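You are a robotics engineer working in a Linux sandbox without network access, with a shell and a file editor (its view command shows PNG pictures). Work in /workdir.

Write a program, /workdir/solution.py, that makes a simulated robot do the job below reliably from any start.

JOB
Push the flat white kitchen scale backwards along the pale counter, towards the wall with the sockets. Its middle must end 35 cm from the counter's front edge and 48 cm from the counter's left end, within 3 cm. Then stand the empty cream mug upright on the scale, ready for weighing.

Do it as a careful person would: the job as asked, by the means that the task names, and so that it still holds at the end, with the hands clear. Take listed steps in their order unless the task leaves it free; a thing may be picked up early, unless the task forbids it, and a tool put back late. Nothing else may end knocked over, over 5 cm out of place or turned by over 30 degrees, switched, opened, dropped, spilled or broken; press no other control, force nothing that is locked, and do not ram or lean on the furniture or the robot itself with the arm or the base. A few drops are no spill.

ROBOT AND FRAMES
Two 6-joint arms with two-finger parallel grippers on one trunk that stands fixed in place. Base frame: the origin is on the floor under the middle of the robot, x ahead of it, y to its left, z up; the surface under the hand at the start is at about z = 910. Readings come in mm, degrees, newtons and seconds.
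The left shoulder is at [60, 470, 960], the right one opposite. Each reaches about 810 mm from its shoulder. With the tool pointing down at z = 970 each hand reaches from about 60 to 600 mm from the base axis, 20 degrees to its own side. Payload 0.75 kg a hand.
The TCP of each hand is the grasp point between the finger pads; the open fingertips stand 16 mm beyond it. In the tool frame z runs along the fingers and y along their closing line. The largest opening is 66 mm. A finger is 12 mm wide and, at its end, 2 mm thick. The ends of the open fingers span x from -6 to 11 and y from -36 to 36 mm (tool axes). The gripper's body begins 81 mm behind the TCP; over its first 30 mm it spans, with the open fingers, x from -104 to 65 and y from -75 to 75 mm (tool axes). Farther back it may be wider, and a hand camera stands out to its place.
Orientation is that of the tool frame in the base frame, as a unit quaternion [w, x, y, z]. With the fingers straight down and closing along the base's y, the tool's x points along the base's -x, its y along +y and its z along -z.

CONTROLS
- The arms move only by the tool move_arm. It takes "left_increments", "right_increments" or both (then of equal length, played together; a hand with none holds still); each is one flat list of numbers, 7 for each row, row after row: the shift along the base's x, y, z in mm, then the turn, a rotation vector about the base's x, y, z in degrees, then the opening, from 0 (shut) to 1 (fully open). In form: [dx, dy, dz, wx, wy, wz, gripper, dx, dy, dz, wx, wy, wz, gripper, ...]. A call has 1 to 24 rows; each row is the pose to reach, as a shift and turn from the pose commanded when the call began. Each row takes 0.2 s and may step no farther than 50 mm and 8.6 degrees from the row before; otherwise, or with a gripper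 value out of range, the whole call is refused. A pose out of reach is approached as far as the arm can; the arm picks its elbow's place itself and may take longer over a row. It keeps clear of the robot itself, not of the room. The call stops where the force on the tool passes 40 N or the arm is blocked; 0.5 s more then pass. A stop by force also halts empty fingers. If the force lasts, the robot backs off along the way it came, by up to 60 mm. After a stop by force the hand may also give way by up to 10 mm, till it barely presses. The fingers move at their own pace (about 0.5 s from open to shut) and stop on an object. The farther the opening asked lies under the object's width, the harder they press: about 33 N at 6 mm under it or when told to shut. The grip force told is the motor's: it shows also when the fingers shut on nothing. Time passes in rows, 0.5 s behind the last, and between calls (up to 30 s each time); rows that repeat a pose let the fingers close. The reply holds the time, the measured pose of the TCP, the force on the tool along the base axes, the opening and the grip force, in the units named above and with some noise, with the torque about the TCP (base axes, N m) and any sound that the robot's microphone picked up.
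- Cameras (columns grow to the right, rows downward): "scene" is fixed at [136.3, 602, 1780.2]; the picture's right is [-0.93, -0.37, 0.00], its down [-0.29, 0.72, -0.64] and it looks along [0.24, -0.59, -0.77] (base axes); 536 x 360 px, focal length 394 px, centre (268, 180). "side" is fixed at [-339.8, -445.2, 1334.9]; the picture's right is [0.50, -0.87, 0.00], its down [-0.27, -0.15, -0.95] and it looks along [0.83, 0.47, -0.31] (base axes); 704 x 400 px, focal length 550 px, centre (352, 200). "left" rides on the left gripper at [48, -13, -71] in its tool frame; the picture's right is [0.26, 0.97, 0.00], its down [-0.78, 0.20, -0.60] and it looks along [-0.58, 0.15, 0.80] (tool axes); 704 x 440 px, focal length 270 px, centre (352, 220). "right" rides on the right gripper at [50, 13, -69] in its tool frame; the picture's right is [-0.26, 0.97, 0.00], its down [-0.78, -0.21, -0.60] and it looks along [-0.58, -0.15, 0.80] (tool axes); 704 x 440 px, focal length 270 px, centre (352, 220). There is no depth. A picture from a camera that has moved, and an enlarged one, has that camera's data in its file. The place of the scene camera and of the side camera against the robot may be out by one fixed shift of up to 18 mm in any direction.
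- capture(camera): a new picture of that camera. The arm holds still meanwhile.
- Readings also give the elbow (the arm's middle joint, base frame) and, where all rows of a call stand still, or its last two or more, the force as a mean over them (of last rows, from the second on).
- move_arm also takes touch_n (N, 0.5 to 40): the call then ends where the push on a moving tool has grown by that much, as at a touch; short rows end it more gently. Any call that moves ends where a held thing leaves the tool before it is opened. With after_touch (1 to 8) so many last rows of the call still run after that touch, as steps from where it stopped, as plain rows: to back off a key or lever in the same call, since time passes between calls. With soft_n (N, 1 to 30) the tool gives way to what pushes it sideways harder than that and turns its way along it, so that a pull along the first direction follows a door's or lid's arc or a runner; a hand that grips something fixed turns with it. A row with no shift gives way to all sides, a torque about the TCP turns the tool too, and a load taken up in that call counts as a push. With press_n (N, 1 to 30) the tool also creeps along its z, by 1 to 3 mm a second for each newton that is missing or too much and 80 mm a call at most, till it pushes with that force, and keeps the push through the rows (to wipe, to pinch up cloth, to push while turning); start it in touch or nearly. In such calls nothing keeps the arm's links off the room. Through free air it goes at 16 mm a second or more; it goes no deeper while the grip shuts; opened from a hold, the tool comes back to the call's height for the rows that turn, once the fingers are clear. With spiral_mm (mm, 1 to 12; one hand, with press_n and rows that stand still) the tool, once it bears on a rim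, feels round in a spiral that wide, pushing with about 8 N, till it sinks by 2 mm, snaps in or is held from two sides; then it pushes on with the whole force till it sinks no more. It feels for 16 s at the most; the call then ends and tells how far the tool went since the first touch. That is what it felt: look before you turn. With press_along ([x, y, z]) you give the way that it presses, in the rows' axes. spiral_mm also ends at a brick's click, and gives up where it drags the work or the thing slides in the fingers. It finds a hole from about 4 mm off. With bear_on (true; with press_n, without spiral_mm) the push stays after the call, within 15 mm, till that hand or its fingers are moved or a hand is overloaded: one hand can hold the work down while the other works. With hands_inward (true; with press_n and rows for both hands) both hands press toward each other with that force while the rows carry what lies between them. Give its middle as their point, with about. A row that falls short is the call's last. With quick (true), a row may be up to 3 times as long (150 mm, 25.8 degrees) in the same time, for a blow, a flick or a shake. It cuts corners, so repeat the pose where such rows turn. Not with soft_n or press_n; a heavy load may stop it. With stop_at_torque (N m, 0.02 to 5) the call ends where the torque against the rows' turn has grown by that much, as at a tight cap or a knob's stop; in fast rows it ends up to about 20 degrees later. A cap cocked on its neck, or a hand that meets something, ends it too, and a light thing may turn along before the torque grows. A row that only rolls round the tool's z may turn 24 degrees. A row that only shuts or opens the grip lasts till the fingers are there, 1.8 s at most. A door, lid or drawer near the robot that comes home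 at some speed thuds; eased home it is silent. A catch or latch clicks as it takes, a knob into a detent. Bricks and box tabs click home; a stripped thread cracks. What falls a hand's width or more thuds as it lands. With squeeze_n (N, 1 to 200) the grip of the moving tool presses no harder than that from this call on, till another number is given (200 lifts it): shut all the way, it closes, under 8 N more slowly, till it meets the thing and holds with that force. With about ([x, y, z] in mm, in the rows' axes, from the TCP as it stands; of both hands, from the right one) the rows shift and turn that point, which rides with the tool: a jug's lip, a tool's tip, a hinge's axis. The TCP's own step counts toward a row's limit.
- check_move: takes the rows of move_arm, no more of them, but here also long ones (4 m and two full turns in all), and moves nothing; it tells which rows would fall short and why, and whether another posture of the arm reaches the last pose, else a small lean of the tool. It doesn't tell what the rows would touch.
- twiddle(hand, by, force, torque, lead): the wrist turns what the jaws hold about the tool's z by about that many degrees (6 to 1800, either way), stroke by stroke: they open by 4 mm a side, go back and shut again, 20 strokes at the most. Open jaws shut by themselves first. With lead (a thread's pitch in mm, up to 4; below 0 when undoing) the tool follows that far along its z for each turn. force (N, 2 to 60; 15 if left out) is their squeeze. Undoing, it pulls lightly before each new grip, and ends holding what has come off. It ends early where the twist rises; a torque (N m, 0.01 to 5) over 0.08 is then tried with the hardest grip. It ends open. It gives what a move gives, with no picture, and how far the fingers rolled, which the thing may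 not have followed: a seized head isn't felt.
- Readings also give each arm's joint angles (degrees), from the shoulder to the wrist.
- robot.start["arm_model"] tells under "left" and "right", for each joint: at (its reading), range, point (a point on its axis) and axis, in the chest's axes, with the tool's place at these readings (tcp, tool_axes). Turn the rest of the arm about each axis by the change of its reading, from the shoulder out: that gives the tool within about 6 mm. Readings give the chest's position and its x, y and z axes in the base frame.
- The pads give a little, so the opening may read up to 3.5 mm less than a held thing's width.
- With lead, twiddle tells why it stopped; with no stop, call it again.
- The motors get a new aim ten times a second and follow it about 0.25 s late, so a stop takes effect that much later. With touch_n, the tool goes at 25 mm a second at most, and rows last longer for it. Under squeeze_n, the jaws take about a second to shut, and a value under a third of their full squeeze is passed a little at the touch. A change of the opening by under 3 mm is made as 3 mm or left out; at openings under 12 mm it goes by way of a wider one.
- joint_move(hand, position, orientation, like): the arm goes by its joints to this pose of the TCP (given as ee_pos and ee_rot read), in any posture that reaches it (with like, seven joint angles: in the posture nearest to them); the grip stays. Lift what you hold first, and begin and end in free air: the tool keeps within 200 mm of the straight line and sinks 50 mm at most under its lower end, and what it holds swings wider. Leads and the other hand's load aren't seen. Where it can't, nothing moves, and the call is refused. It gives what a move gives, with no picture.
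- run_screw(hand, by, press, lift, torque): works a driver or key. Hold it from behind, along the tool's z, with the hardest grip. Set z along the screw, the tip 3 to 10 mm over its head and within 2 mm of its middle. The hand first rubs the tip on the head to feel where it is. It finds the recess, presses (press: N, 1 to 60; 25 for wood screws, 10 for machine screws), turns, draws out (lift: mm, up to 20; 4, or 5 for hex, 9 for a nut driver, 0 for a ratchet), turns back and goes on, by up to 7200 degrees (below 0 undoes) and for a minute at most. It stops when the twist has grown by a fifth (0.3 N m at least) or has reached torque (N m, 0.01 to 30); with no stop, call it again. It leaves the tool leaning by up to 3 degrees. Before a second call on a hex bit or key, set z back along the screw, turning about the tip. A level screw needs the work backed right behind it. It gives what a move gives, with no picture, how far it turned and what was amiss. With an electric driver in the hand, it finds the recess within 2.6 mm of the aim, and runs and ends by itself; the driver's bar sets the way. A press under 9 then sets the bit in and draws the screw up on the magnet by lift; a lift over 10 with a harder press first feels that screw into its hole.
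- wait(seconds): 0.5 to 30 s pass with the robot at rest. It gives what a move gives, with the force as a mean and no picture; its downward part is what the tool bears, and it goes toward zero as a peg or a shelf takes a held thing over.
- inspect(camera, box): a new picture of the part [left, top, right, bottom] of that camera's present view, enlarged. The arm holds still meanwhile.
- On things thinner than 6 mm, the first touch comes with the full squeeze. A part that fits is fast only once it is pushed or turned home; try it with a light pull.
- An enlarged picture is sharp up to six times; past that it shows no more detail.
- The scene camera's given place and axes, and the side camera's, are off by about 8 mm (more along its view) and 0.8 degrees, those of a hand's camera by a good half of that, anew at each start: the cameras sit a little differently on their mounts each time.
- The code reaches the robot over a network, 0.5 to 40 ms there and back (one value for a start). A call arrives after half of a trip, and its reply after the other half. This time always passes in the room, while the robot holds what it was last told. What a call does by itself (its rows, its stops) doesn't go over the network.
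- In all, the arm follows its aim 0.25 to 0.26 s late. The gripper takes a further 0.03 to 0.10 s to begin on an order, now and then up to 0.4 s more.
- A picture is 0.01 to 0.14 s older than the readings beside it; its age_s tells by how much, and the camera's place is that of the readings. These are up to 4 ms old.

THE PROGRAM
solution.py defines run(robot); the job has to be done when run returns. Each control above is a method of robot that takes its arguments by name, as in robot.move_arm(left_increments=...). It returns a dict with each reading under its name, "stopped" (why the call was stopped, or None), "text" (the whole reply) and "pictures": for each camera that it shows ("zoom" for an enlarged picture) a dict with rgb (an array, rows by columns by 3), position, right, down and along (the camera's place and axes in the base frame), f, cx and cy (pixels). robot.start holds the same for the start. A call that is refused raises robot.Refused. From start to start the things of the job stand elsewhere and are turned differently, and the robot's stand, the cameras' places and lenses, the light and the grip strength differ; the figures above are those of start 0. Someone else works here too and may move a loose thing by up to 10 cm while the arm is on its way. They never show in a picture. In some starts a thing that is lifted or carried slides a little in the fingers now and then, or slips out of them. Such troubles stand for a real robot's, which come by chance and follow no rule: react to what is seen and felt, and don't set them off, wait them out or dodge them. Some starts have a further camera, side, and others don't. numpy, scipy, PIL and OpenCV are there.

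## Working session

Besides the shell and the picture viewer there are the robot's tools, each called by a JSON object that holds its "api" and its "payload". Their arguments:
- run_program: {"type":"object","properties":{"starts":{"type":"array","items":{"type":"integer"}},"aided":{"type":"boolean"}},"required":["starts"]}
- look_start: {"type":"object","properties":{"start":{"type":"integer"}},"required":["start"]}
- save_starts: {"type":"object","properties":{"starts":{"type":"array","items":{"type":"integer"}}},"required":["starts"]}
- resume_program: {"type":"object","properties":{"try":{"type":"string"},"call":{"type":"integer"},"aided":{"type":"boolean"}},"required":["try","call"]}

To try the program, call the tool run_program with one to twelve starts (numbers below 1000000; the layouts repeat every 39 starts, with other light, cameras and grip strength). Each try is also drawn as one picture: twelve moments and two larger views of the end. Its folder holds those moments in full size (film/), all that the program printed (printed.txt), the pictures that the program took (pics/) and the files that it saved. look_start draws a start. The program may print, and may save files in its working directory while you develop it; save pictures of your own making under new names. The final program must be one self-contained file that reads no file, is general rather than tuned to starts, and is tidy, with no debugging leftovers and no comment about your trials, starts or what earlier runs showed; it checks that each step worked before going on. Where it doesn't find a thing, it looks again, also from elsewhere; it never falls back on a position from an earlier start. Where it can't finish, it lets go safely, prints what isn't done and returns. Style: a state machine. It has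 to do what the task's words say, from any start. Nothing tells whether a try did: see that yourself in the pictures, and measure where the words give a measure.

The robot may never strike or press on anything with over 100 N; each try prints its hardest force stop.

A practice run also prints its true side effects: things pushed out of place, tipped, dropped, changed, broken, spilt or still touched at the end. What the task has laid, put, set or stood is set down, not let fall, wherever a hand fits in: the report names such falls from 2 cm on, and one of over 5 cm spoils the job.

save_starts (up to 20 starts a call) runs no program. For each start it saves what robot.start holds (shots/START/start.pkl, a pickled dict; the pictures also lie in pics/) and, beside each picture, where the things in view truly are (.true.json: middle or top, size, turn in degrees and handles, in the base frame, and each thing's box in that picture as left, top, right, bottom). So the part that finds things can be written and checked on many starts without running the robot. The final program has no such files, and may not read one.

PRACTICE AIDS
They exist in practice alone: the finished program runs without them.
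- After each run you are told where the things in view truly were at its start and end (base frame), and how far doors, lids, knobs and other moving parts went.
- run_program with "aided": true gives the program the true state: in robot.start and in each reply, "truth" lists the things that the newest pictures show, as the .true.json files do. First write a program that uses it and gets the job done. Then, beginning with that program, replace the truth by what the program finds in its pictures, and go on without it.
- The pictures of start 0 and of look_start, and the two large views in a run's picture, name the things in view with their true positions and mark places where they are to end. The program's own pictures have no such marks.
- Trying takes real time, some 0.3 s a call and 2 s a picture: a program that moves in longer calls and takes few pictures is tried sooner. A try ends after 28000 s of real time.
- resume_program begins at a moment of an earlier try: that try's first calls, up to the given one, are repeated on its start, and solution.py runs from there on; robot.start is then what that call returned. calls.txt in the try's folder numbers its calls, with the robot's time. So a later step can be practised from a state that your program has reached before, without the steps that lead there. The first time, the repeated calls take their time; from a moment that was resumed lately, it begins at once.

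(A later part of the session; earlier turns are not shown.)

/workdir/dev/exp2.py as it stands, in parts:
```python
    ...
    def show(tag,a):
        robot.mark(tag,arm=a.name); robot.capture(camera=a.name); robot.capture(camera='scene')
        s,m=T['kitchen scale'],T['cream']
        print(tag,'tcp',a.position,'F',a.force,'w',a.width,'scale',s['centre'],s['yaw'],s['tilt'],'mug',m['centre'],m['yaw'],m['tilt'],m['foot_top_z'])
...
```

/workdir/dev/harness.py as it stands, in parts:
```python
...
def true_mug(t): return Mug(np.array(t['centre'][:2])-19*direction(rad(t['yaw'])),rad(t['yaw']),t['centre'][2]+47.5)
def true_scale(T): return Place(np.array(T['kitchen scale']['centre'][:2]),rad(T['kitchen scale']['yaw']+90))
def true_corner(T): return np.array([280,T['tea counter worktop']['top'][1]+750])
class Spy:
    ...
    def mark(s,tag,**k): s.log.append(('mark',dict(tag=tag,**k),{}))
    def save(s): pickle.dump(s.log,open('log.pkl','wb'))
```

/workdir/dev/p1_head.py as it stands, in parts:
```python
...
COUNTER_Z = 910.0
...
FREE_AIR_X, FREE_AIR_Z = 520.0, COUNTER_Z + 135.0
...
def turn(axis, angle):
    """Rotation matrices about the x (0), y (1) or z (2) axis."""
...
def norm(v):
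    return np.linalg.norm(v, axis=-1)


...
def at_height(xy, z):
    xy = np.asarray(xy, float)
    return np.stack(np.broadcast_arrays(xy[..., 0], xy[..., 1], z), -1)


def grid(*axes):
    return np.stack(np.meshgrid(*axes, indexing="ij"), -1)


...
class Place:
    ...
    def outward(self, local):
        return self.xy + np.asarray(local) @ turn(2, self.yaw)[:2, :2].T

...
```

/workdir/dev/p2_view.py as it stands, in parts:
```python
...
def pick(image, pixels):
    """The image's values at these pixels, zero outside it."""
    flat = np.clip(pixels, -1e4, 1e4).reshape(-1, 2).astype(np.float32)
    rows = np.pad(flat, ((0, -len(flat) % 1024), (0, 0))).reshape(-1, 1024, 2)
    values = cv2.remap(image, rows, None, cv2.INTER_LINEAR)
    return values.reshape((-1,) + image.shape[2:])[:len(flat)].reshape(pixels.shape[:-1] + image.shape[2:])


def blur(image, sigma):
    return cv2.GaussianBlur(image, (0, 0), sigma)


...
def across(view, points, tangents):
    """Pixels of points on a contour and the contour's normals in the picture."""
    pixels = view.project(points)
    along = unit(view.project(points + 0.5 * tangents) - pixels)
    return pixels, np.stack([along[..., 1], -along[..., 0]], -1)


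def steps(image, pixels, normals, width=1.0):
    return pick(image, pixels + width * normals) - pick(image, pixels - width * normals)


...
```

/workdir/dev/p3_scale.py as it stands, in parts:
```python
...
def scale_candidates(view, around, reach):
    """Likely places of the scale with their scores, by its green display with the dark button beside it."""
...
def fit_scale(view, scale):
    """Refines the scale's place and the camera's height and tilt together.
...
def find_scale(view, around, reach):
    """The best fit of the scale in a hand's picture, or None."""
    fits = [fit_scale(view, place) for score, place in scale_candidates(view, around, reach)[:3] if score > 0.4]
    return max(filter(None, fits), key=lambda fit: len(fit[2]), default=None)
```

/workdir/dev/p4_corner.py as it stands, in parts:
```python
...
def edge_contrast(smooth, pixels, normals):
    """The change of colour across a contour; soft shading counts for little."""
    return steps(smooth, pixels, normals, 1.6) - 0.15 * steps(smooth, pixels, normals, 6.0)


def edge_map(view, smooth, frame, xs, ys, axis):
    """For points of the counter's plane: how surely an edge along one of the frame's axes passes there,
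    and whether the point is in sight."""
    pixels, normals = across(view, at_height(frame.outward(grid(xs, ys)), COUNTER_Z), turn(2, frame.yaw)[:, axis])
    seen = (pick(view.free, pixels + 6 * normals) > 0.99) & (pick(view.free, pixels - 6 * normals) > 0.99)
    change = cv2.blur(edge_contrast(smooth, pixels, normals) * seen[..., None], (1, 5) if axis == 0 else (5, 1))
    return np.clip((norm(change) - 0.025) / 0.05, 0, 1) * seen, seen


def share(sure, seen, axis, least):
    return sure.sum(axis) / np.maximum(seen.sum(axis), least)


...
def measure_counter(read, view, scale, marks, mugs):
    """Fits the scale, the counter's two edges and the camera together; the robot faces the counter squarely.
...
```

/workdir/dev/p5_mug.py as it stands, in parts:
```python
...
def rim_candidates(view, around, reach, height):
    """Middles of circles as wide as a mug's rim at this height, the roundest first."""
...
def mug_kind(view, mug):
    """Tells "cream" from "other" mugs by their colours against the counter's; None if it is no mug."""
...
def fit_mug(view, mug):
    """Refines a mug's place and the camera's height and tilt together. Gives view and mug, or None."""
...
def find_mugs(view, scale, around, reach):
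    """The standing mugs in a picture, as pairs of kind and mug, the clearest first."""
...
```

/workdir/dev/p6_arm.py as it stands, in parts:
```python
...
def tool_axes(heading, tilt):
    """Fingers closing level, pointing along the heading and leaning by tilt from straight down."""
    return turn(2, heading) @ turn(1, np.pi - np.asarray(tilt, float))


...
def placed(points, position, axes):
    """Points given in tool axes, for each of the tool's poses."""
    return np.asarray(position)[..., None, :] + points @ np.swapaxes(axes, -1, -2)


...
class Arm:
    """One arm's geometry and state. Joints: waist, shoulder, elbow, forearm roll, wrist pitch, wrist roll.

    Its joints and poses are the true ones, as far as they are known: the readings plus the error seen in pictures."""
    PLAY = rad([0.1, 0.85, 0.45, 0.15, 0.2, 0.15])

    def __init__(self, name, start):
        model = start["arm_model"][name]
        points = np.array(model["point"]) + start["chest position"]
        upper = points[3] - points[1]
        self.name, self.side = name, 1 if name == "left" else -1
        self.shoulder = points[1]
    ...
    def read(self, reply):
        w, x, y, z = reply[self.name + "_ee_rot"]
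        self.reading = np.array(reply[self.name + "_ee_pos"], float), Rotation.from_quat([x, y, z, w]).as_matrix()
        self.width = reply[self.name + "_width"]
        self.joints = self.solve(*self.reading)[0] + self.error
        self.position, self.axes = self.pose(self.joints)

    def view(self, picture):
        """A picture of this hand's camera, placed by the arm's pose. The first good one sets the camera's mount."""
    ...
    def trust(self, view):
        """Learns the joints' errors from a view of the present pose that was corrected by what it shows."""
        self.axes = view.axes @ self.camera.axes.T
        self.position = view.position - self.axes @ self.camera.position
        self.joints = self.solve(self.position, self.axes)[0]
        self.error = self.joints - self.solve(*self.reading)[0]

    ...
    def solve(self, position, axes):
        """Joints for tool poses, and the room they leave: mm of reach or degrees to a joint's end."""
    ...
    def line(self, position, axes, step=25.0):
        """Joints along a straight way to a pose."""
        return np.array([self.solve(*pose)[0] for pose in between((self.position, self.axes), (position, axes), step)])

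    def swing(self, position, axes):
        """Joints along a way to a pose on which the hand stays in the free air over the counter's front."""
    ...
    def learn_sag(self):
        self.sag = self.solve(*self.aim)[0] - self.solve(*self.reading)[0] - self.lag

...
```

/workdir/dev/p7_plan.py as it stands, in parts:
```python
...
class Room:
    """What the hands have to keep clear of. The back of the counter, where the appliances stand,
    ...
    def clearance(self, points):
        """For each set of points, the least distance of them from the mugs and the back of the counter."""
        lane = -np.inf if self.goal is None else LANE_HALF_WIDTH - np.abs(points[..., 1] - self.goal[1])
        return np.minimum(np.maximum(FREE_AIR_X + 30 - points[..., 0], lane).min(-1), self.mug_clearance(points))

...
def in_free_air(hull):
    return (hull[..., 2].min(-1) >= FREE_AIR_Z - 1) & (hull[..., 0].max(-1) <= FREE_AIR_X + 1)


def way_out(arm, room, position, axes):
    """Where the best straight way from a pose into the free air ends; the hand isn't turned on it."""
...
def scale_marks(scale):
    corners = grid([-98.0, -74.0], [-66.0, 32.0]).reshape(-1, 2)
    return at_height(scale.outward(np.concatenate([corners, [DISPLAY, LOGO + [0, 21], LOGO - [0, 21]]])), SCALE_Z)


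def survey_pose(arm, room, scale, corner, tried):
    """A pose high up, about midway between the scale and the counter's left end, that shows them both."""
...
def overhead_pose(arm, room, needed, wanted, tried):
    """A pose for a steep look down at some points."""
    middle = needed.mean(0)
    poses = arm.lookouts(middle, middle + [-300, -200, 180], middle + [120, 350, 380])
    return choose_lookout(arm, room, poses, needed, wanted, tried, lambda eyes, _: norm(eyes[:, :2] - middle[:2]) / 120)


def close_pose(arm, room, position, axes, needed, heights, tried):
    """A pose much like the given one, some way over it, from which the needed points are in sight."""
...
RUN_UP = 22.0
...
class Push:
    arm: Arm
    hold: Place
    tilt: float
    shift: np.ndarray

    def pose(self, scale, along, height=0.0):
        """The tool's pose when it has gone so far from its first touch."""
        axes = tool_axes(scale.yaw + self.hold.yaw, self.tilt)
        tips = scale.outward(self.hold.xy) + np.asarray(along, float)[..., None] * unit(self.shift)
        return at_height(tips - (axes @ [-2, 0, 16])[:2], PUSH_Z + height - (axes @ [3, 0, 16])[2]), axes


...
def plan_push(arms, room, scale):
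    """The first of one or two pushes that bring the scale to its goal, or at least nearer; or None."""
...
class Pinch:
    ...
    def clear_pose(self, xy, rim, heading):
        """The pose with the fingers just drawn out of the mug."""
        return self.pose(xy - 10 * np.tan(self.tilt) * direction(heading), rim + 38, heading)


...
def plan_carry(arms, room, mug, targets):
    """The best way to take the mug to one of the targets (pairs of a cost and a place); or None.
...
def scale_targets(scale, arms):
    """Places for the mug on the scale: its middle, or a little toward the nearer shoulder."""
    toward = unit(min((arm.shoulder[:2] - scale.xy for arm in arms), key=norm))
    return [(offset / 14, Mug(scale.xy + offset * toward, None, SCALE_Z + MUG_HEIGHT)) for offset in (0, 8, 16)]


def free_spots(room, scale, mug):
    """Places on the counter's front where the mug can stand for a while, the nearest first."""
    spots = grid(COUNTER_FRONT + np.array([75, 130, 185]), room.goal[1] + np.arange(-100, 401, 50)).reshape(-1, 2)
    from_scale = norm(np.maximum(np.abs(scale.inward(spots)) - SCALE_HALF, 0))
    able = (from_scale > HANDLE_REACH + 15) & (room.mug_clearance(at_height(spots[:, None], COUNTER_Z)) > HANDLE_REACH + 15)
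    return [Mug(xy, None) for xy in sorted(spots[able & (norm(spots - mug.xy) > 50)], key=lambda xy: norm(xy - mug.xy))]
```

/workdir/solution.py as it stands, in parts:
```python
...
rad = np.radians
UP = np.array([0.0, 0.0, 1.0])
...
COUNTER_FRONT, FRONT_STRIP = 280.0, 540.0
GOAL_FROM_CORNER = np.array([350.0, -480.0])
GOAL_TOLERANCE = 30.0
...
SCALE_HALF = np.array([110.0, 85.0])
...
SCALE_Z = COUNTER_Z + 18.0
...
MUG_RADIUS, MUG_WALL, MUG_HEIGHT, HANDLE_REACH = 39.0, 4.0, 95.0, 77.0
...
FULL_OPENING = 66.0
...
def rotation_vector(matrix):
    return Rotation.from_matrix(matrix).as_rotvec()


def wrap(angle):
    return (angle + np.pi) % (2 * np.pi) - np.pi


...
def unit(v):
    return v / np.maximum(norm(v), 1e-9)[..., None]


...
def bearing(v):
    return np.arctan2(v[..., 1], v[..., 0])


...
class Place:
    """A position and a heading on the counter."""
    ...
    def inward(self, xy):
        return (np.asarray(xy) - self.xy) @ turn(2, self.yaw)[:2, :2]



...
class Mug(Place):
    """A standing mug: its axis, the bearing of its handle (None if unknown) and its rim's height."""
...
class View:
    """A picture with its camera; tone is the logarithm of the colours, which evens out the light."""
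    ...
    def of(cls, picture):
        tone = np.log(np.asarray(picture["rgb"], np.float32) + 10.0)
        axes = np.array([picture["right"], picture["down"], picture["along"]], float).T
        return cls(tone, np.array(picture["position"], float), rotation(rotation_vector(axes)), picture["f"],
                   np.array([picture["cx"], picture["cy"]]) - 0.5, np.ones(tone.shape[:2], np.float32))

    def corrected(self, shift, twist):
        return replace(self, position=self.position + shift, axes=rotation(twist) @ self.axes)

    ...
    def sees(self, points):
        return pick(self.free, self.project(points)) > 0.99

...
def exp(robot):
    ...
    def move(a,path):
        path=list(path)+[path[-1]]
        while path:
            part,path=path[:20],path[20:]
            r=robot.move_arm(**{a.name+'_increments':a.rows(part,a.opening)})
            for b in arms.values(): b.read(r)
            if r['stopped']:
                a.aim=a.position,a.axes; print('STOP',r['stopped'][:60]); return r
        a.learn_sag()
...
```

View /workdir/v/a.png

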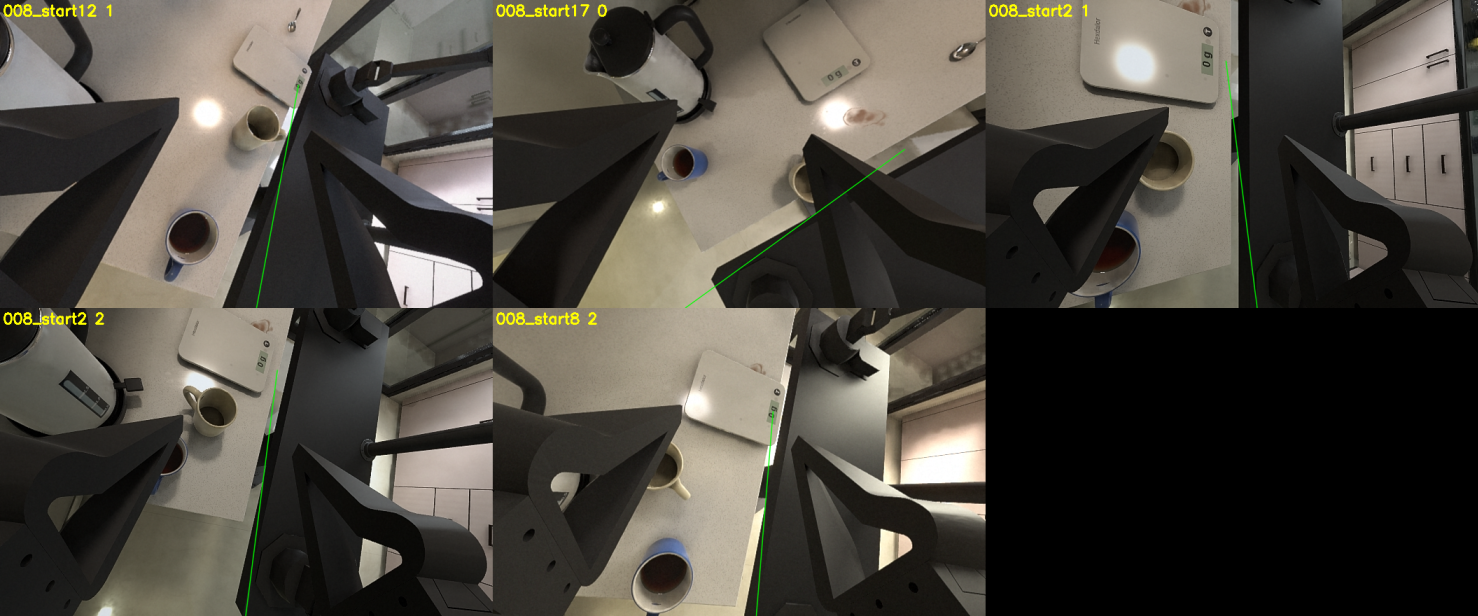

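```bash
cd /workdir; cat > dev/ed.py <<'EOF'
def sub(f,a,b):
    f='/workdir/dev/'+f
    s=open(f).read(); assert s.count(a)==1,(f,a,s.count(a)); open(f,'w').write(s.replace(a,b))
def between(f,a,b,new):
    f='/workdir/dev/'+f
    s=open(f).read(); i=s.index(a); j=s.index(b,i) if b else len(s); open(f,'w').write(s[:i]+new+s[j:])
EOF
python3 - <<'EOF'
import sys; sys.path.insert(0,'dev')
from ed import *
between('p4_corner.py','def edge_map','def share','''def edge_map(view, smooth, frame, xs, ys, axis):
    """For points of the counter's plane: how surely an edge along one of the frame's axes passes there,
    with plain counter inside it, and whether the point is in sight."""
    pixels, normals = across(view, at_height(frame.outward(grid(xs, ys)), COUNTER_Z), turn(2, frame.yaw)[:, axis])
    seen = (pick(view.free, pixels + 6 * normals) > 0.99) & (pick(view.free, pixels - 14 * normals) > 0.99)
    change, inside = (norm(cv2.blur(step * seen[..., None], (1, 5) if axis == 0 else (5, 1))) for step in
                      (edge_contrast(smooth, pixels, normals), steps(smooth, pixels - 9 * normals, normals, 4.5)))
    return np.clip((change - 0.025) / 0.05, 0, 1) * np.clip((0.2 - inside) / 0.1, 0, 1) * seen, seen


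''')
EOF
python3 dev/t12.py runs/008*;python3 dev/t4.py runs/008* | cut -c1-120
```

```text
008_start12 0 true [0.95, 1.0, 0.1, 0.08, 1.34] false -256.0 [0.26, 1.0, 1.0, 1.0, 0.72]
008_start12 1 true [0.72, 0.74, 0.0, 0.0, 0.87] false -258.0 [0.19, 0.93, 1.0, 0.95, 0.65]
008_start12 2 true [0.97, 1.0, 0.0, 0.0, 1.28] false -388.0 [0.3, 0.82, 0.81, 0.93, 0.69]
008_start17 0 true [0.89, 1.0, 0.11, 0.04, 1.26] false -228.0 [0.11, 1.0, 1.0, 0.98, 0.59]
008_start17 1 true [0.89, 1.0, 0.02, 0.01, 1.21] false -340.0 [0.6, 0.0, 0.0, 0.99, 0.57]
008_start17 2 true [0.91, 0.89, 0.0, 0.0, 1.24] false -228.0 [0.12, 0.99, 1.0, 0.91, 0.6]
008_start19 0 true [0.82, 1.0, 0.0, 0.0, 1.21] false -252.0 [0.29, 0.97, 1.0, 1.0, 0.73]
008_start19 1 true [0.99, 0.54, 0.0, 0.0, 0.97] false -380.0 [0.65, 1.0, 0.0, 0.97, 1.08]
008_start19 2 true [1.0, 1.0, 0.0, 0.0, 1.42] false -250.0 [0.28, 0.95, 1.0, 1.0, 0.73]
008_start2 0 true [0.89, 1.0, 0.03, 0.08, 1.36] false -80.0 [0.09, 1.0, 1.0, 0.49, 0.56]
008_start2 1 true [1.0, 1.0, 1.0, 1.0, 1.37] false -122.0 [0.17, 1.0, 1.0, 1.0, 0.65]
008_start2 2 true [0.91, 1.0, 0.03, 0.06, 1.35] false -120.0 [0.23, 1.0, 1.0, 0.71, 0.71]
008_start4 0 true [0.83, 0.85, 0.08, 0.04, 1.15] false -116.0 [0.14, 0.92, 0.86, 0.64, 0.58]
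008_start4 1 true [0.74, 0.99, 0.0, 0.02, 1.15] false -266.0 [0.37, 1.0, 0.88, 0.95, 0.84]
008_start4 2 true [0.61, 1.0, 0.04, 0.03, 1.1] false -304.0 [0.2, 0.95, 0.33, 1.0, 0.67]
008_start7 0 true [0.56, 0.85, 0.0, 0.0, 0.86] false -74.0 [0.06, 1.0, 0.27, 0.16, 0.52]
008_start7 1 true [0.98, 0.18, 0.15, 0.13, 1.0] false -400.0 [0.25, 0.76, 0.74, 0.74, 0.62]
008_start7 2 true [0.58, 1.0, 0.01, 0.0, 1.01] false -348.0 [0.55, 0.2, 0.0, 0.31, 0.61]
008_start8 0 true [1.0, 1.0, 0.12, 0.11, 1.41] false -42.0 [0.03, 1.0, 0.69, 0.34, 0.51]
008_start8 1 true [0.92, 1.0, 0.0, 0.01, 1.27] false -174.0 [0.18, 1.0, 1.0, 1.0, 0.63]
008_start8 2 true [0.9, 1.0, 0.01, 0.01, 1.28] false -192.0 [0.13, 1.0, 1.0, 1.0, 0.62]
008_start12 0 eye[ 329.  358. 1370.] n4 S[ -4.3 -13.5] 0.3 rel[11.  -4.1] s2.8  c[-1.  1.]hNone o[3. 4.]h3 1.1
008_start12 1 eye[ 452.  427. 1319.] n4 S[ -9.2 -17.1] 0.5 rel[ 9.6 -4.4] s3.0  o[2. 6.]h0 c[1. 1.]h-2 1.3
008_start12 2 eye[ 330.  354. 1344.] n4 S[ -4.6 -14.4] 0.2 rel[11.1 -4.4] s2.8  o[-1.  6.]h-3 c[-1.  2.]hNone 1.1
008_start15 0 eye[ 333.  384. 1373.] NO SCALE 0.5
008_start15 1 eye[ 456.  439. 1325.] NO SCALE 0.6
008_start15 2 eye[ 341.  370. 1374.] NO SCALE 0.6
008_start17 0 eye[ 367.  234. 1390.] n4 S[ 8. -5.] -0.2 rel[10.5  3.3] s4.0  o[-4.  1.]h0 0.8
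008_start17 1 eye[ 445.  360. 1416.] n4 S[12.2 -7. ] -0.5 rel[10.4 -1.5] s2.8  o[-2.  2.]h3 1.0
008_start17 2 eye[ 323.  375. 1300.] n4 S[ 0.2 -6. ] -0.0 rel[12.1 -0.6] s2.6  o[-2.  3.]hNone c[-1.  2.]hNone 1.1
008_start19 0 eye[ 322.  362. 1375.] n4 S[  4.  -12.7] -0.0 rel[11.5 -2.7] s3.3  c[0. 3.]h0 o[-1.  4.]h0 1.1
008_start19 1 eye[ 412.  470. 1324.] n4 S[  2.5 -16.6] 0.5 rel[11.1 -4.4] s2.5  c[0. 3.]h0 o[-3.  5.]h-3 1.0
008_start19 2 eye[ 316.  438. 1421.] n4 S[  4.8 -14.3] 0.1 rel[11.6 -3.6] s2.6  c[1. 3.]h0 o[-2.  5.]h0 1.3
008_start2 0 eye[ 364.  227. 1387.] n4 S[-64.4  -6.8] 3.6 rel[10.6  5.9] s2.2  c[11. -0.]h0 o[ 7. -2.]h3 1.3
008_start2 1 eye[ 443.  198. 1270.] n4 S[-15.9  -3.3] 0.5 rel[11.6 -2.6] s2.5  c[1. 1.]hNone o[-1.  6.]hNone 1.2
008_start2 2 eye[ 448.  346. 1356.] n4 S[-12.5  -5.1] 0.6 rel[10.8 -2.8] s1.7  c[1. 1.]h0 1.1
008_start4 0 eye[ 360.  246. 1365.] n3 S[-2.5 -9. ] 1.4 rel[12.2  2.2] s3.7  c[0. 3.]hNone o[-2.  4.]h0 0.8
008_start4 1 eye[ 312.  362. 1434.] n4 S[29.5 -3.8] -1.3 rel[12.7 -1.7] s2.3  c[-6.  3.]hNone o[-5.  5.]h0 1.1
008_start4 2 eye[ 445.  369. 1351.] n4 S[10.1 -4.4] 0.6 rel[12.2 -2.9] s2.1  c[-3.  3.]h0 o[-4.  6.]h0 1.0
008_start7 0 eye[ 321.  245. 1318.] n3 S[-10.1 -13.9] 2.1 rel[11.  10.6] s5.6  c[2. 3.]h3 o[0. 0.]hNone 0.9
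008_start7 1 eye[ 373.  347. 1363.] n4  c[-15.  -0.]h6 o[-22.   0.]h3 1.2
008_start7 2 eye[ 407.  451. 1263.] n4 S[ 3.  -8.3] 0.4 rel[11. -3.] s2.5  o[-1.  5.]h0 c[-1.  4.]h3 1.1
008_start8 0 eye[ 347.  262. 1395.] n4 S[ -2.6 -11.5] 0.1 rel[11.1 -1. ] s2.4  c[1. 1.]h-1 1.1
008_start8 1 eye[ 328.  129. 1318.] n4 S[  0.7 -10.5] -0.1 rel[11.2  1.9] s5.1  o[1. 5.]h0 1.1
008_start8 2 eye[ 454.  229. 1302.] n4  o[12.  0.]hNone 1.2
```

```bash
cd /workdir; cat > dev/p8_job.py <<'EOF'


# ---------------------------------------------------------------- moving and looking

class Setback(Exception):
    """A step went otherwise than planned; the job looks afresh and goes on from what it sees."""


class Hands:
    """Moves the arms and takes pictures."""

    def __init__(self, robot):
        self.robot = robot
        self.arms = self.left, self.right = Arm("left", robot.start), Arm("right", robot.start)

    def read(self, reply):
        for arm in self.arms:
            arm.read(reply)
        return reply

    def capture(self, camera):
        return self.robot.capture(camera=camera)["pictures"][camera]

    def look(self, arm):
        return arm.view(self.capture(arm.name))

    def play(self, arm, path):
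        """Moves along a path of joints; False if the robot stopped on the way."""
        aims = arm.aims([*path, path[-1]])
        for first in range(0, len(aims), 24):
            rows = arm.rows(aims[first:first + 24])
            if self.read(self.robot.move_arm(**{arm.name + "_increments": rows}))["stopped"]:
                arm.aim = arm.reading
                return False
        return True

    def move(self, arm, way):
        """Moves through the air on the path that way() gives. As friction alone can stop it, it tries twice."""
        if not (self.play(arm, way()) or self.play(arm, way())):
            raise Setback(f"the {arm.name} hand was stopped on its way")
        arm.learn_sag()

    def glide(self, arm, position, axes, step=25.0):
        self.move(arm, lambda: arm.line(position, axes, step))

    def settle(self, arm, position, axes, step=15.0):
        for _ in range(3):
            self.glide(arm, position, axes, step)
            if norm(arm.position - position) < 2:
                break
        if norm(arm.position - position) > 10:
            raise Setback(f"the {arm.name} hand doesn't get to its place")

    def travel(self, arm, room, position, axes):
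        """Goes to a pose: straight where that is short and clear, else by way of the free air."""
        positions, turns = map(np.array, zip(*between((arm.position, arm.axes), (position, axes), 25.0)))
        hull = placed(arm.hull(), positions, turns)
        if (len(positions) > 7 or room.clearance(hull).min() < 15 or hull[..., 2].min() < SCALE_Z + 25
                or arm.solve(positions, turns)[1].min() < 5):
            if not in_free_air(placed(arm.hull(), arm.position, arm.axes)):
                self.glide(arm, way_out(arm, room, arm.position, arm.axes), arm.axes)
            entry = way_out(arm, room, position, axes)
            self.move(arm, lambda: arm.swing(entry, axes))
            if norm(entry - position) < 1:
                return
        self.glide(arm, position, axes)

    def park(self, arm, room):
        position = np.array([270.0, 480.0 * arm.side, FREE_AIR_Z + 85])
        if norm(arm.position - position) > 40:
            self.travel(arm, room, position, tool_axes(0.0, rad(10)))

    def look_from(self, arm, room, pose, tried):
        """Takes a picture from a pose, with the other arm out of the way, and notes its eye as tried."""
        if pose is None:
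            raise Setback("there is no place to look from")
        self.park(self.right if arm is self.left else self.left, room)
        self.travel(arm, room, *pose)
        view = self.look(arm)
        tried.append(view.position)
        return view

    def grip(self, arm, opening):
        arm.opening = opening
        self.read(self.robot.move_arm(**{arm.name + "_increments": arm.rows([arm.aim] * 4)}))


# ---------------------------------------------------------------- the job

class Job:
    """The state machine. Each state is a method that gives the next state, or None at the end."""
    MOST_STEPS, MOST_SETBACKS = 70, 10

    def __init__(self, robot):
        self.hands = Hands(robot)
        self.scale = self.goal = self.mug = self.plan = None
        self.mug_seen = False
        self.other_mugs, self.corners, self.failed_eyes = [], [], []
        self.pushes = self.setbacks = 0
        self.undone = ["the scale isn't at its place", "the mug isn't on the scale"]

    def run(self):
        state = self.search
        for _ in range(self.MOST_STEPS):
            try:
                state = state()
            except (Setback, self.hands.robot.Refused) as trouble:
                print(f"{state.__name__}: {trouble}")
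                self.setbacks += 1
                state = self.recover if self.setbacks <= self.MOST_SETBACKS else None
            if state is None:
                break
        for step in (self.let_go, self.park):
            try:
                step()
            except (Setback, self.hands.robot.Refused) as trouble:
                print(f"{step.__name__}: {trouble}")
        print("Not done: " + "; ".join(self.undone) if self.undone else "Done.")

    # ------------------------------------------------------------ what is known

    def room(self, *mugs):
        return Room(self.goal, (*self.other_mugs, *filter(None, mugs)))

    def holder(self):
        return next((arm for arm in self.hands.arms if arm.opening == 0 and 1.5 < arm.width < 3 * MUG_WALL), None)

    def note_mugs(self, view):
        middle = np.array([COUNTER_FRONT + 230, view.position[1]])
        for kind, mug in find_mugs(view, self.scale, middle, (230, 480))[::-1]:
            known = [self.mug] if kind == "cream" else self.other_mugs
            for old in filter(None, known):
                if mug.yaw is None and norm(old.xy - mug.xy) < 25:
                    mug.yaw = old.yaw
            if kind == "cream":
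                self.mug, self.mug_seen = mug, True
            else:
                self.other_mugs = [old for old in known if norm(old.xy - mug.xy) > 120] + [mug]

    # ------------------------------------------------------------ states that look

    def search(self):
        """Finds the scale: where it was last, where the fixed cameras suggest, or anywhere along the counter."""
        hands, arm, tried = self.hands, self.hands.left, []
        middle = np.array([COUNTER_FRONT + 190, 0.0])
        guesses = [guess for camera in ("scene", "side") if camera in hands.robot.start["pictures"]
                   for guess in scale_candidates(View.of(hands.capture(camera)), middle, (230, 450)) if guess[0] > 0.8]
        places = [self.scale, *(place for _, place in sorted(guesses, key=lambda guess: -guess[0])[:1])]
        for spot in [place.xy for place in places if place] + [middle + [0, y] for y in (-150, 50, -270, 200, -50)]:
            needed, wanted = (at_height(spot + radius * RING[::6], SCALE_Z) for radius in (115, 210))
            room = self.room(self.mug)
            fit = find_scale(hands.look_from(arm, room, overhead_pose(arm, room, needed, wanted, tried), tried), spot, (280, 300))
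            if fit:
                view, self.scale, _ = fit
                arm.trust(view)
                self.note_mugs(view)
                return self.survey
        raise Setback("the scale isn't to be seen")

    def survey(self):
        """Measures the scale's place from the counter's corner; two pictures must agree on that corner."""
        arm, misses, self.mug_seen = self.hands.left, 0, False
        for attempt in range(8):
            room = self.room(self.mug)
            pose = survey_pose(arm, room, self.scale, self.corners[-1] if self.corners and attempt != 4 else None, self.failed_eyes)
            read = self.hands.look_from(arm, room, pose, self.failed_eyes)
            fit = find_scale(read, self.scale.xy, (230, 230))
            if fit is None:
                misses += 1
                if misses == 2:
                    return self.search
                continue
            view, self.scale, marks = fit
            self.note_mugs(view)
            measured = measure_counter(read, view, self.scale, marks, self.room(self.mug).mugs)
            if measured:
                view, self.scale, corner, doubt = measured
                agreed = any(norm(corner - earlier) < 25 for earlier in self.corners)
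                self.corners.append(corner)
                if len(marks) == 4 or attempt > 2:
                    arm.trust(view)
                    self.note_mugs(view)
                    if agreed and doubt < 5 + attempt:
                        self.goal, self.failed_eyes = corner + GOAL_FROM_CORNER, []
                        return self.find_mug
        raise Setback("the counter's corner isn't to be made out")

    def find_mug(self):
        """Looks down at the cream mug till its place, its handle and its neighbours are known."""
        arm, tried = self.hands.left, []
        spots = [self.mug.xy] if self.mug else []
        spots += [np.array([COUNTER_FRONT + 130, self.goal[1] + y]) for y in (250, 80, 380, -100)] + [self.scale.xy]
        for looks in range(9):
            if self.mug_seen and (on_scale(self.mug, self.scale) or self.mug.yaw is not None and (self.other_mugs or looks > 1)):
                return self.choose
            if self.mug_seen and looks > 3:
                self.mug.yaw = bearing(self.mug.xy - tried[-1][:2])
                return self.choose
            if not (self.mug_seen or spots):
                break
            spot = self.mug.xy if self.mug_seen else spots.pop(0)
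            needed, wanted = (at_height(spot + radius * RING[::6], COUNTER_Z + MUG_HEIGHT) for radius in (75, 170))
            room = self.room(self.mug)
            self.note_mugs(self.hands.look_from(arm, room, overhead_pose(arm, room, needed, wanted, tried), tried))
        raise Setback("the cream mug isn't to be seen standing")

    def choose(self):
        """Judges what is still to do, and plans the next push or carry."""
        arms, miss = self.hands.arms, norm(self.goal - self.scale.xy)
        loaded = on_scale(self.mug, self.scale)
        self.undone = ([f"the scale is {miss:.0f} mm from its place"] * int(miss > GOAL_TOLERANCE - 5)
                       + ["the mug isn't on the scale"] * (not loaded))
        if miss > (GOAL_TOLERANCE - 5 if loaded else 12 + 2 * self.pushes) and self.pushes < 7:
            self.plan = None if loaded else plan_push(arms, self.room(self.mug), self.scale)
            if self.plan:
                return self.push
            if miss > GOAL_TOLERANCE - 8:
                self.plan = plan_clearing(arms, self.room(), self.scale, self.mug)
                if self.plan:
                    return self.pick_up
        if loaded:
            return None
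        self.plan = plan_loading(arms, self.room(), self.scale, self.mug)
        return self.plan and self.pick_up

    # ------------------------------------------------------------ states that push the scale

    def push(self):
        """Checks the scale from close by, which also shows how the hand stands, and goes down before it."""
        hands, push, arm, tried = self.hands, self.plan, self.plan.arm, []
        room, planned = self.room(self.mug), self.scale
        for _ in range(3):
            pose = close_pose(arm, room, *push.pose(planned, -RUN_UP), scale_marks(planned), (70, 260), tried)
            fit = find_scale(hands.look_from(arm, room, pose, tried), planned.xy, (230, 230))
            if fit:
                break
        else:
            raise Setback("the scale doesn't show from close by")
        view, seen, _ = fit
        twist, self.scale = wrap(planned.yaw - seen.yaw), seen
        seen = Place(Place(view.pivot[:2], twist).outward(seen.xy - view.pivot[:2]), planned.yaw)
        if norm(seen.xy - planned.xy) > 28 or abs(twist) > rad(9):
            raise Setback("the scale isn't where it was")
        arm.trust(view.corrected(0.0, twist * UP))
        way = unit(push.shift)
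        push.end = min(seen.xy @ way, planned.xy @ way) + norm(push.shift)
        self.scale = seen
        hands.travel(arm, room, *push.pose(self.scale, -RUN_UP - 15, 45.0))
        self.follow_scale(arm)
        hands.settle(arm, *push.pose(self.scale, -RUN_UP, 4.0))
        return self.shove

    def follow_scale(self, arm):
        """Checks that the scale is where it should be by now, and refines its place and the hand's pose."""
        view = self.hands.look(arm)
        fit = fit_scale(view, self.scale) or find_scale(view, self.scale.xy, (230, 230))
        if fit:
            view, seen, _ = fit
            if norm(seen.xy - self.scale.xy) > 20 or abs(wrap(seen.yaw - self.scale.yaw)) > rad(9):
                self.scale = seen
                raise Setback("the scale isn't where it should be")
            arm.trust(view)
            self.scale = Place(seen.xy, self.scale.yaw)

    def shove(self):
        """Slides the scale in short strokes, with a look after each."""
        hands, push, arm = self.hands, self.plan, self.plan.arm
        way, stops = unit(push.shift), 0
        self.pushes += 1
        self.follow_scale(arm)
        hands.settle(arm, *push.pose(self.scale, -10.0))
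        for _ in range(12):
            left = push.end - self.scale.xy @ way
            if left < 4 or stops > 2:
                break
            stroke = left / np.ceil(left / 45)
            position, axes = push.pose(self.scale, stroke)
            stops += not hands.play(arm, arm.line(position, axes, 8.0))
            self.scale = Place(self.scale.xy + max(stroke + (arm.position - position)[:2] @ way, 0) * way, self.scale.yaw)
            self.follow_scale(arm)
        hands.glide(arm, *push.pose(self.scale, -RUN_UP, 6.0), 10.0)
        hands.glide(arm, *push.pose(self.scale, -RUN_UP - 15, 45.0))
        return self.survey

    # ------------------------------------------------------------ states that move the mug

    def sight_mug(self, view):
        """Refines the mug's place and the hand's pose from a close picture; False if the mug doesn't show."""
        for score, xy in rim_candidates(view, self.mug.xy, (130, 130), self.mug.rim)[:2]:
            seen = replace(self.mug, xy=xy)
            kind, near = mug_kind(view, seen), norm(xy - self.mug.xy) < 28
            fit = score > 0.4 and (kind == "cream" or near and kind is None) and fit_mug(view, seen)
            if fit:
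                view, self.mug = fit
                if not near:
                    self.mug.yaw = None
                    raise Setback("the mug isn't where it was")
                self.plan.pinch.arm.trust(view)
                return True
        return False

    def pick_up(self):
        """Checks the mug from close by and pinches its wall."""
        hands, carry, pinch, arm, tried = self.hands, self.plan, self.plan.pinch, self.plan.pinch.arm, []
        room, rim = self.room(self.mug), at_height(self.mug.xy + MUG_RADIUS * RING[::6], self.mug.rim)
        for _ in range(3):
            pose = close_pose(arm, room, *pinch.pose(self.mug.xy, self.mug.rim, carry.heading), rim, (70, 200), tried)
            if self.sight_mug(hands.look_from(arm, room, pose, tried)):
                break
        else:
            raise Setback("the mug doesn't show from close by")
        hands.glide(arm, *pinch.clear_pose(self.mug.xy, self.mug.rim + 6, carry.heading), 15.0)
        self.sight_mug(hands.look(arm))
        hands.settle(arm, *pinch.pose(self.mug.xy, self.mug.rim, carry.heading), 10.0)
        hands.grip(arm, 0.0)
        if not self.holder():
            raise Setback("the fingers missed the mug's wall")
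        return self.carry

    def carry(self):
        """Lifts the mug a little and takes it over its target."""
        hands, carry, pinch, arm = self.hands, self.plan, self.plan.pinch, self.plan.pinch.arm
        xy, rims, headings = carry.way(self.mug)
        hands.glide(arm, *pinch.pose(xy[0], rims[0], headings[0]), 8.0)
        path = arm.solve(*pinch.pose(xy, rims, headings))[0]
        for part in np.array_split(np.arange(len(path)), 1 + len(path) // 6):
            hands.look(arm)
            if not self.holder():
                raise Setback("the mug slipped out")
            hands.move(arm, lambda: path[part][np.argmin(norm(path[part] - arm.joints)):])
            self.mug = Mug(xy[part[-1]], self.mug.yaw, self.mug.rim)
        hands.look(arm)
        return self.set_down

    def set_down(self):
        carry = self.plan
        self.lower(carry.target.xy, carry.target.rim, carry.heading + carry.turn)
        self.mug = replace(carry.target, yaw=self.mug.yaw + carry.turn)
        return self.survey

    def lower(self, xy, rim, heading):
        """Lowers the held mug till it stands, which holds the hand back, and lets it go."""
        hands, pinch, arm = self.hands, self.plan.pinch, self.plan.pinch.arm
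        hands.settle(arm, *pinch.pose(xy, rim + 16, heading), 6.0)
        for height in np.arange(12.0, -25.0, -4.0):
            position, axes = pinch.pose(xy, rim + height, heading)
            if not hands.play(arm, arm.line(position, axes, 5.0)) or arm.position[2] - position[2] > 5:
                break
        hands.play(arm, [arm.joints])
        hands.grip(arm, FULL_OPENING)
        hands.glide(arm, *pinch.clear_pose(xy, rim + 6, heading), 10.0)

    # ------------------------------------------------------------ states after a setback and at the end

    def recover(self):
        self.let_go()
        return self.survey if self.scale else self.search

    def let_go(self):
        for arm in self.hands.arms:
            if arm.opening < FULL_OPENING:
                self.hands.grip(arm, FULL_OPENING)

    def park(self):
        for arm in self.hands.arms:
            self.hands.park(arm, self.room(self.mug))


def run(robot):
    Job(robot).run()
EOF
python3 - <<'EOF'
import sys; sys.path.insert(0,'dev')
from ed import *
sub('p7_plan.py','''    shift: np.ndarray

    def pose(self, scale''','''    shift: np.ndarray
    end: float = None

    def pose(self, scale''')
open('dev/p7_plan.py','a').write('''

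def on_scale(mug, scale):
    return bool(mug.rim > COUNTER_Z + MUG_HEIGHT and (np.abs(scale.inward(mug.xy)) < SCALE_HALF - MUG_RADIUS).all())


def plan_loading(arms, room, scale, mug):
    """The carry that brings the mug onto the scale or, where that is hard, to a spot from which it is easier."""
    targets = scale_targets(scale, arms)
    best = plan_carry(arms, room, mug, targets)
    least = best.cost if best else np.inf
    if not best or best.pinch.tilt > rad(43):
        for spot in free_spots(room, scale, mug)[:14]:
            first = plan_carry(arms, room, mug, [(0.0, spot)])
            then = first and plan_carry(arms, room, Mug(spot.xy, mug.yaw + first.turn), targets)
            if then and first.cost + then.cost + 1.5 < least:
                best, least = first, first.cost + then.cost + 1.5
    return best


def plan_clearing(arms, room, scale, mug):
    """The carry that takes the mug out of the way of the pushes; or None."""
    for spot in free_spots(room, scale, mug):
        carry = plan_carry(arms, room, mug, [(0.0, spot)])
        if carry and plan_push(arms, Room(room.goal, (*room.mugs, Mug(spot.xy, mug.yaw + carry.turn))), scale):
            return carry
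    return None
''')
EOF
cat > dev/trace.py <<'EOF'

_run=run
def run(robot):
    spy=Spy(robot); job=Job(spy); T=spy.truth; out=open('trace.txt','w')
    def log(*a): print(*a,file=out,flush=True)
    def ncall(): return sum(n not in('mark','start') for n,_,_ in spy.log)
    def clock(): return [r['clock'] for _,_,r in spy.log if 'clock' in r][-1]
    def truth():
        s=''
        if 'kitchen scale' in T:
            S=true_scale(T); s+=f' |TS{S.xy}{np.degrees(S.yaw):.0f}'
            if job.scale is not None: s+=f' d{job.scale.xy-S.xy}{np.degrees(wrap(job.scale.yaw-S.yaw)):.1f}'
        if 'cream' in T:
            M=true_mug(T['cream']); s+=f' TM{M.xy} z{T["cream"]["foot_top_z"][0]} t{T["cream"]["tilt"]}'
            if job.mug is not None: s+=f' d{job.mug.xy-M.xy}{None if job.mug.yaw is None else round(np.degrees(wrap(job.mug.yaw-M.yaw)))}'
        return s
    now=['']
    def wrap_state(n):
        f=getattr(job,n)
        def g(*a):
            now[0]=n; extra=''
            p=job.plan
            if n=='push': extra=f' {p.arm.name} hold{np.degrees(p.hold.yaw):.0f} tilt{np.degrees(p.tilt):.0f} shift{p.shift}'
            if n=='pick_up': extra=f' {p.pinch.arm.name} s{p.pinch.side} t{np.degrees(p.pinch.tilt):.0f} h{np.degrees(p.heading):.0f} turn{np.degrees(p.turn):.0f} to{p.target.xy}{p.target.rim}'
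            if n=='choose': extra=f' miss{job.goal-job.scale.xy} others{[m.xy for m in job.other_mugs]}'
            log(f'#{ncall()} {clock():.0f}s {n.upper()}{extra}{truth()}')
            try: return f(*a)
            except Exception as e: log('  !!',repr(e)); raise
        g.__name__=n; setattr(job,n,g)
    for n in STATES:
        if hasattr(job,n): wrap_state(n)
    h=job.hands; cap=h.capture; play=h.play
    def capture(camera):
        spy.mark(now[0],errors={a.name:a.error.copy() for a in h.arms}); p=cap(camera); log(f'  #{ncall()} pic {camera}{truth()}'); return p
    h.capture=capture
    def play_(arm,path):
        ok=play(arm,path); P=arm.pose(path[-1])[0]; r=spy.log[-1][2]
        if not ok or now[0] in VERBOSE: log(f'  #{ncall()} mv {arm.name[0]} at{arm.position} err{arm.position-P} F{np.array(r[arm.name+"_force"])} w{arm.width}','' if ok else 'STOP '+r['stopped'][:70])
        return ok
    h.play=play_
    for a in h.arms:
        def tr(view,a=a,f=a.trust):
            P=a.position.copy(); A=a.axes.copy(); f(view); log(f'    trust {a.name[0]} dP{a.position-P} dA{np.degrees(rotation_vector(a.axes@A.T))} q{np.degrees(a.error)} tcp{a.position-a.reading[0]} cal{a.calibrated}')
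        a.trust=tr
    try: job.run()
    except Exception: log(traceback.format_exc()); print('CRASH',traceback.format_exc()[-400:])
    finally:
        log(f'#{ncall()} {clock():.0f}s END{truth()}'); spy.save()
STATES='search survey find_mug choose push shove pick_up carry set_down recover check_scale right_mug'.split()
VERBOSE=('shove','pick_up','carry','set_down')
EOF
cat > dev/build.sh <<'EOF'
#!/bin/bash
cd /workdir
if [ "$1" = final ]; then cat dev/p[1-8]_*.py > solution.py; else cat dev/p[1-8]_*.py dev/harness.py dev/trace.py > solution.py; fi
python3 -c "import solution" && python3 -m pyflakes solution.py 2>/dev/null | head
EOF
chmod +x dev/build.sh; dev/build.sh; tail -c 300 dev/p6_arm.py; head -c 200 dev/p7_plan.py
```

```text
oses over a given one by low to high mm, turned only a little against it."""
        random = np.random.default_rng(0)
        return self.easy(position + random.uniform([-120, -120, low], [120, 120, high], (count, 3)),
                         rotation(random.normal(0, rad(9), (count, 3))) @ axes)


# ---------------------------------------------------------------- planning

LANE_HALF_WIDTH = 175.0


@dataclass
class Room:
    """What the hands have to keep clear of. The back of the counter, wh
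```

{"api": "run_program", "payload": {"starts": [0,2,3], "aided": true}}

```text
start 0: the program ran to its end; ended at 117 s after 70 calls; force stops 0; side effects: none; picture: runs/009_start0/film.png
truly, at the start (base frame, mm): kitchen scale middle [484.0, -253.0, 919.0], turned -90.0 degrees; tea counter worktop top [579.0, -450.0, 910.0], turned -90.0 degrees; mug middle [342.0, -63.0, 957.0], turned -89.0 degrees; kitchen scale tare button middle [398.0, -308.0, 929.0], slid to -0.0 (shut 0.0, open 2.0); teaspoon middle [370.0, -500.0, 917.0], turned 90.0 degrees; electric cooking pot heat dial middle [553.0, -510.0, 962.0], turned to 210.0 degrees (shut 210.0, open 0.0); mug middle [491.0, 218.0, 957.0], turned 90.0 degrees; electric cooking pot lid middle [683.0, -510.0, 1125.0], turned -90.0 degrees; dial middle [380.0, -670.0, 958.0], turned to 0.0 degrees (shut 0.0, open 355.0); kitchen timer middle [380.0, -670.0, 927.0], turned -90.0 degrees; electric cooking pot middle [683.0, -510.0, 1005.0], turned -90.0 degrees; kettle lid middle [670.0, 135.0, 1125.0], turned to -0.0 degrees (shut 0.0, open 82.0)
truly, at the end (base frame, mm): kitchen scale middle [630.0, -176.0, 919.0], turned -87.0 degrees; tea counter worktop top [579.0, -450.0, 910.0], turned -90.0 degrees; mug middle [674.0, -177.0, 975.0], turned -44.0 degrees; teaspoon middle [370.0, -500.0, 917.0], turned 90.0 degrees; dial middle [380.0, -670.0, 958.0], turned to 0.0 degrees (shut 0.0, open 355.0); kitchen timer middle [380.0, -670.0, 927.0], turned -90.0 degrees; electric cooking pot heat dial middle [553.0, -510.0, 962.0], turned to 210.0 degrees (shut 210.0, open 0.0); mug middle [491.0, 218.0, 957.0], turned 90.0 degrees; electric cooking pot lid middle [683.0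, -510.0, 1125.0], turned -90.0 degrees; kitchen scale tare button middle [547.0, -235.0, 929.0], slid to -0.0 (shut 0.0, open 2.0); electric cooking pot middle [683.0, -510.0, 1005.0], turned -90.0 degrees
truly, parts that move: kitchen scale tare button slides from 0 (shut) to 2 (open) mm: -0 at the start, -0 to -0 on the way, -0 at the end; electric cooking pot heat dial turns from 210 (shut) to 0 (open) degrees: 210 at the start, 210 to 210 on the way, 210 at the end; dial turns from 0 (shut) to 355 (open) degrees: 0 at the start, 0 to 0 on the way, 0 at the end; kettle lid turns from 0 (shut) to 82 (open) degrees: -0 at the start, -0 to -0 on the way, -0 at the end; kettle switch turns from 0 (shut) to 14 (open) degrees: 0 at the start, 0 to 0 on the way, 0 at the end; top tea counter drawer slides from 0 (shut) to 475 (open) mm: 0 at the start, 0 to 0 on the way, 0 at the end; second tea counter drawer slides from 0 (shut) to 475 (open) mm: 0 at the start, 0 to 0 on the way, 0 at the end
Done.

start 2: the program ran to its end; ended at 384 s after 241 calls; force stops 1, the hardest at 40 N; side effects: none; picture: runs/009_start2/film.png
truly, at the start (base frame, mm): kitchen scale middle [416.0, -60.0, 919.0], turned -90.0 degrees; tea counter worktop top [579.0, -400.0, 910.0], turned -90.0 degrees; mug middle [431.0, 131.0, 957.0], turned -21.0 degrees; kitchen scale tare button middle [330.0, -115.0, 929.0], slid to -0.0 (shut 0.0, open 2.0); mug middle [481.0, 268.0, 957.0], turned 90.0 degrees; kettle switch middle [573.0, 133.0, 948.0], turned to 0.0 degrees (shut 0.0, open 14.0); teaspoon middle [370.0, -450.0, 917.0], turned 90.0 degrees; kettle lid middle [671.0, 185.0, 1125.0], turned to -0.0 degrees (shut 0.0, open 82.0); top tea counter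 drawer middle [516.0, 38.0, 787.0], slid to 0.0 (shut 0.0, open 475.0); kettle middle [670.0, 157.0, 1024.0], turned -90.0 degrees; kettle base middle [670.0, 188.0, 921.0], turned -90.0 degrees
truly, at the end (base frame, mm): kitchen scale middle [627.0, -117.0, 919.0], turned -90.0 degrees; tea counter worktop top [579.0, -400.0, 910.0], turned -90.0 degrees; mug middle [659.0, -123.0, 975.0], turned -13.0 degrees; teaspoon middle [370.0, -450.0, 917.0], turned 90.0 degrees; dial middle [380.0, -620.0, 958.0], turned to 0.0 degrees (shut 0.0, open 355.0); kitchen timer middle [380.0, -620.0, 927.0], turned -90.0 degrees; electric cooking pot heat dial middle [553.0, -460.0, 962.0], turned to 210.0 degrees (shut 210.0, open 0.0); mug middle [481.0, 268.0, 957.0], turned 90.0 degrees; electric cooking pot lid middle [683.0, -460.0, 1125.0], turned -90.0 degrees; electric cooking pot middle [683.0, -460.0, 1005.0], turned -90.0 degrees
truly, parts that move: kitchen scale tare button slides from 0 (shut) to 2 (open) mm: -0 at the start, -0 to -0 on the way, -0 at the end; kettle switch turns from 0 (shut) to 14 (open) degrees: 0 at the start, 0 to 0 on the way, 0 at the end; kettle lid turns from 0 (shut) to 82 (open) degrees: -0 at the start, -0 to -0 on the way, -0 at the end; top tea counter drawer slides from 0 (shut) to 475 (open) mm: 0 at the start, 0 to 0 on the way, 0 at the end; dial turns from 0 (shut) to 355 (open) degrees: 0 at the start, 0 to 0 on the way, 0 at the end; electric cooking pot heat dial turns from 210 (shut) to 0 (open) degrees: 210 at the start, 210 to 210 on the way, 210 at the end; second tea counter drawer slides from 0 (shut) to 475 (open) mm: 0 at the start, 0 to 0 on the way, 0 at the end
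push: the scale isn't where it was
Done.

start 3: the program ran to its end; ended at 126 s after 72 calls; force stops 2, the hardest at 40 N; side effects: none; picture: runs/009_start3/film.png
truly, at the start (base frame, mm): kitchen scale middle [398.0, -190.0, 919.0], turned -90.0 degrees; tea counter worktop top [579.0, -400.0, 910.0], turned -90.0 degrees; mug middle [320.0, 24.0, 957.0], turned -24.0 degrees; teaspoon middle [370.0, -450.0, 917.0], turned 90.0 degrees; kitchen scale tare button middle [312.0, -245.0, 929.0], slid to -0.0 (shut 0.0, open 2.0); electric cooking pot heat dial middle [553.0, -460.0, 962.0], turned to 210.0 degrees (shut 210.0, open 0.0); mug middle [430.0, 233.0, 957.0], turned 90.0 degrees; dial middle [380.0, -620.0, 958.0], turned to 0.0 degrees (shut 0.0, open 355.0); electric cooking pot lid middle [683.0, -460.0, 1125.0], turned -90.0 degrees; kitchen timer middle [380.0, -620.0, 927.0], turned -90.0 degrees; electric cooking pot middle [683.0, -460.0, 1005.0], turned -90.0 degrees; kettle lid middle [671.0, 185.0, 1125.0], turned to -0.0 degrees (shut 0.0, open 82.0); kettle switch middle [573.0, 133.0, 948.0], turned to 0.0 degrees (shut 0.0, open 14.0); kettle middle [670.0, 157.0, 1024.0], turned -90.0 degrees; kettle base middle [670.0, 188.0, 921.0], turned -90.0 degrees
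truly, at the end (base frame, mm): kitchen scale middle [612.0, -98.0, 919.0], turned -81.0 degrees; tea counter worktop top [579.0, -400.0, 910.0], turned -90.0 degrees; mug middle [627.0, -86.0, 975.0], turned -19.0 degrees; teaspoon middle [370.0, -450.0, 917.0], turned 90.0 degrees; dial middle [380.0, -620.0, 958.0], turned to 0.0 degrees (shut 0.0, open 355.0); kitchen timer middle [380.0, -620.0, 927.0], turned -90.0 degrees; electric cooking pot heat dial middle [553.0, -460.0, 962.0], turned to 210.0 degrees (shut 210.0, open 0.0); mug middle [430.0, 233.0, 957.0], turned 90.0 degrees; electric cooking pot lid middle [683.0, -460.0, 1125.0], turned -90.0 degrees; electric cooking pot middle [683.0, -460.0, 1005.0], turned -90.0 degrees
truly, parts that move: kitchen scale tare button slides from 0 (shut) to 2 (open) mm: -0 at the start, -0 to -0 on the way, -0 at the end; electric cooking pot heat dial turns from 210 (shut) to 0 (open) degrees: 210 at the start, 210 to 210 on the way, 210 at the end; dial turns from 0 (shut) to 355 (open) degrees: 0 at the start, 0 to 0 on the way, 0 at the end; kettle lid turns from 0 (shut) to 82 (open) degrees: -0 at the start, -0 to -0 on the way, -0 at the end; kettle switch turns from 0 (shut) to 14 (open) degrees: 0 at the start, 0 to 0 on the way, 0 at the end; top tea counter drawer slides from 0 (shut) to 475 (open) mm: 0 at the start, 0 to 0 on the way, 0 at the end; second tea counter drawer slides from 0 (shut) to 475 (open) mm: 0 at the start, 0 to 0 on the way, 0 at the end
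Not done: the scale is 40 mm from its place
```

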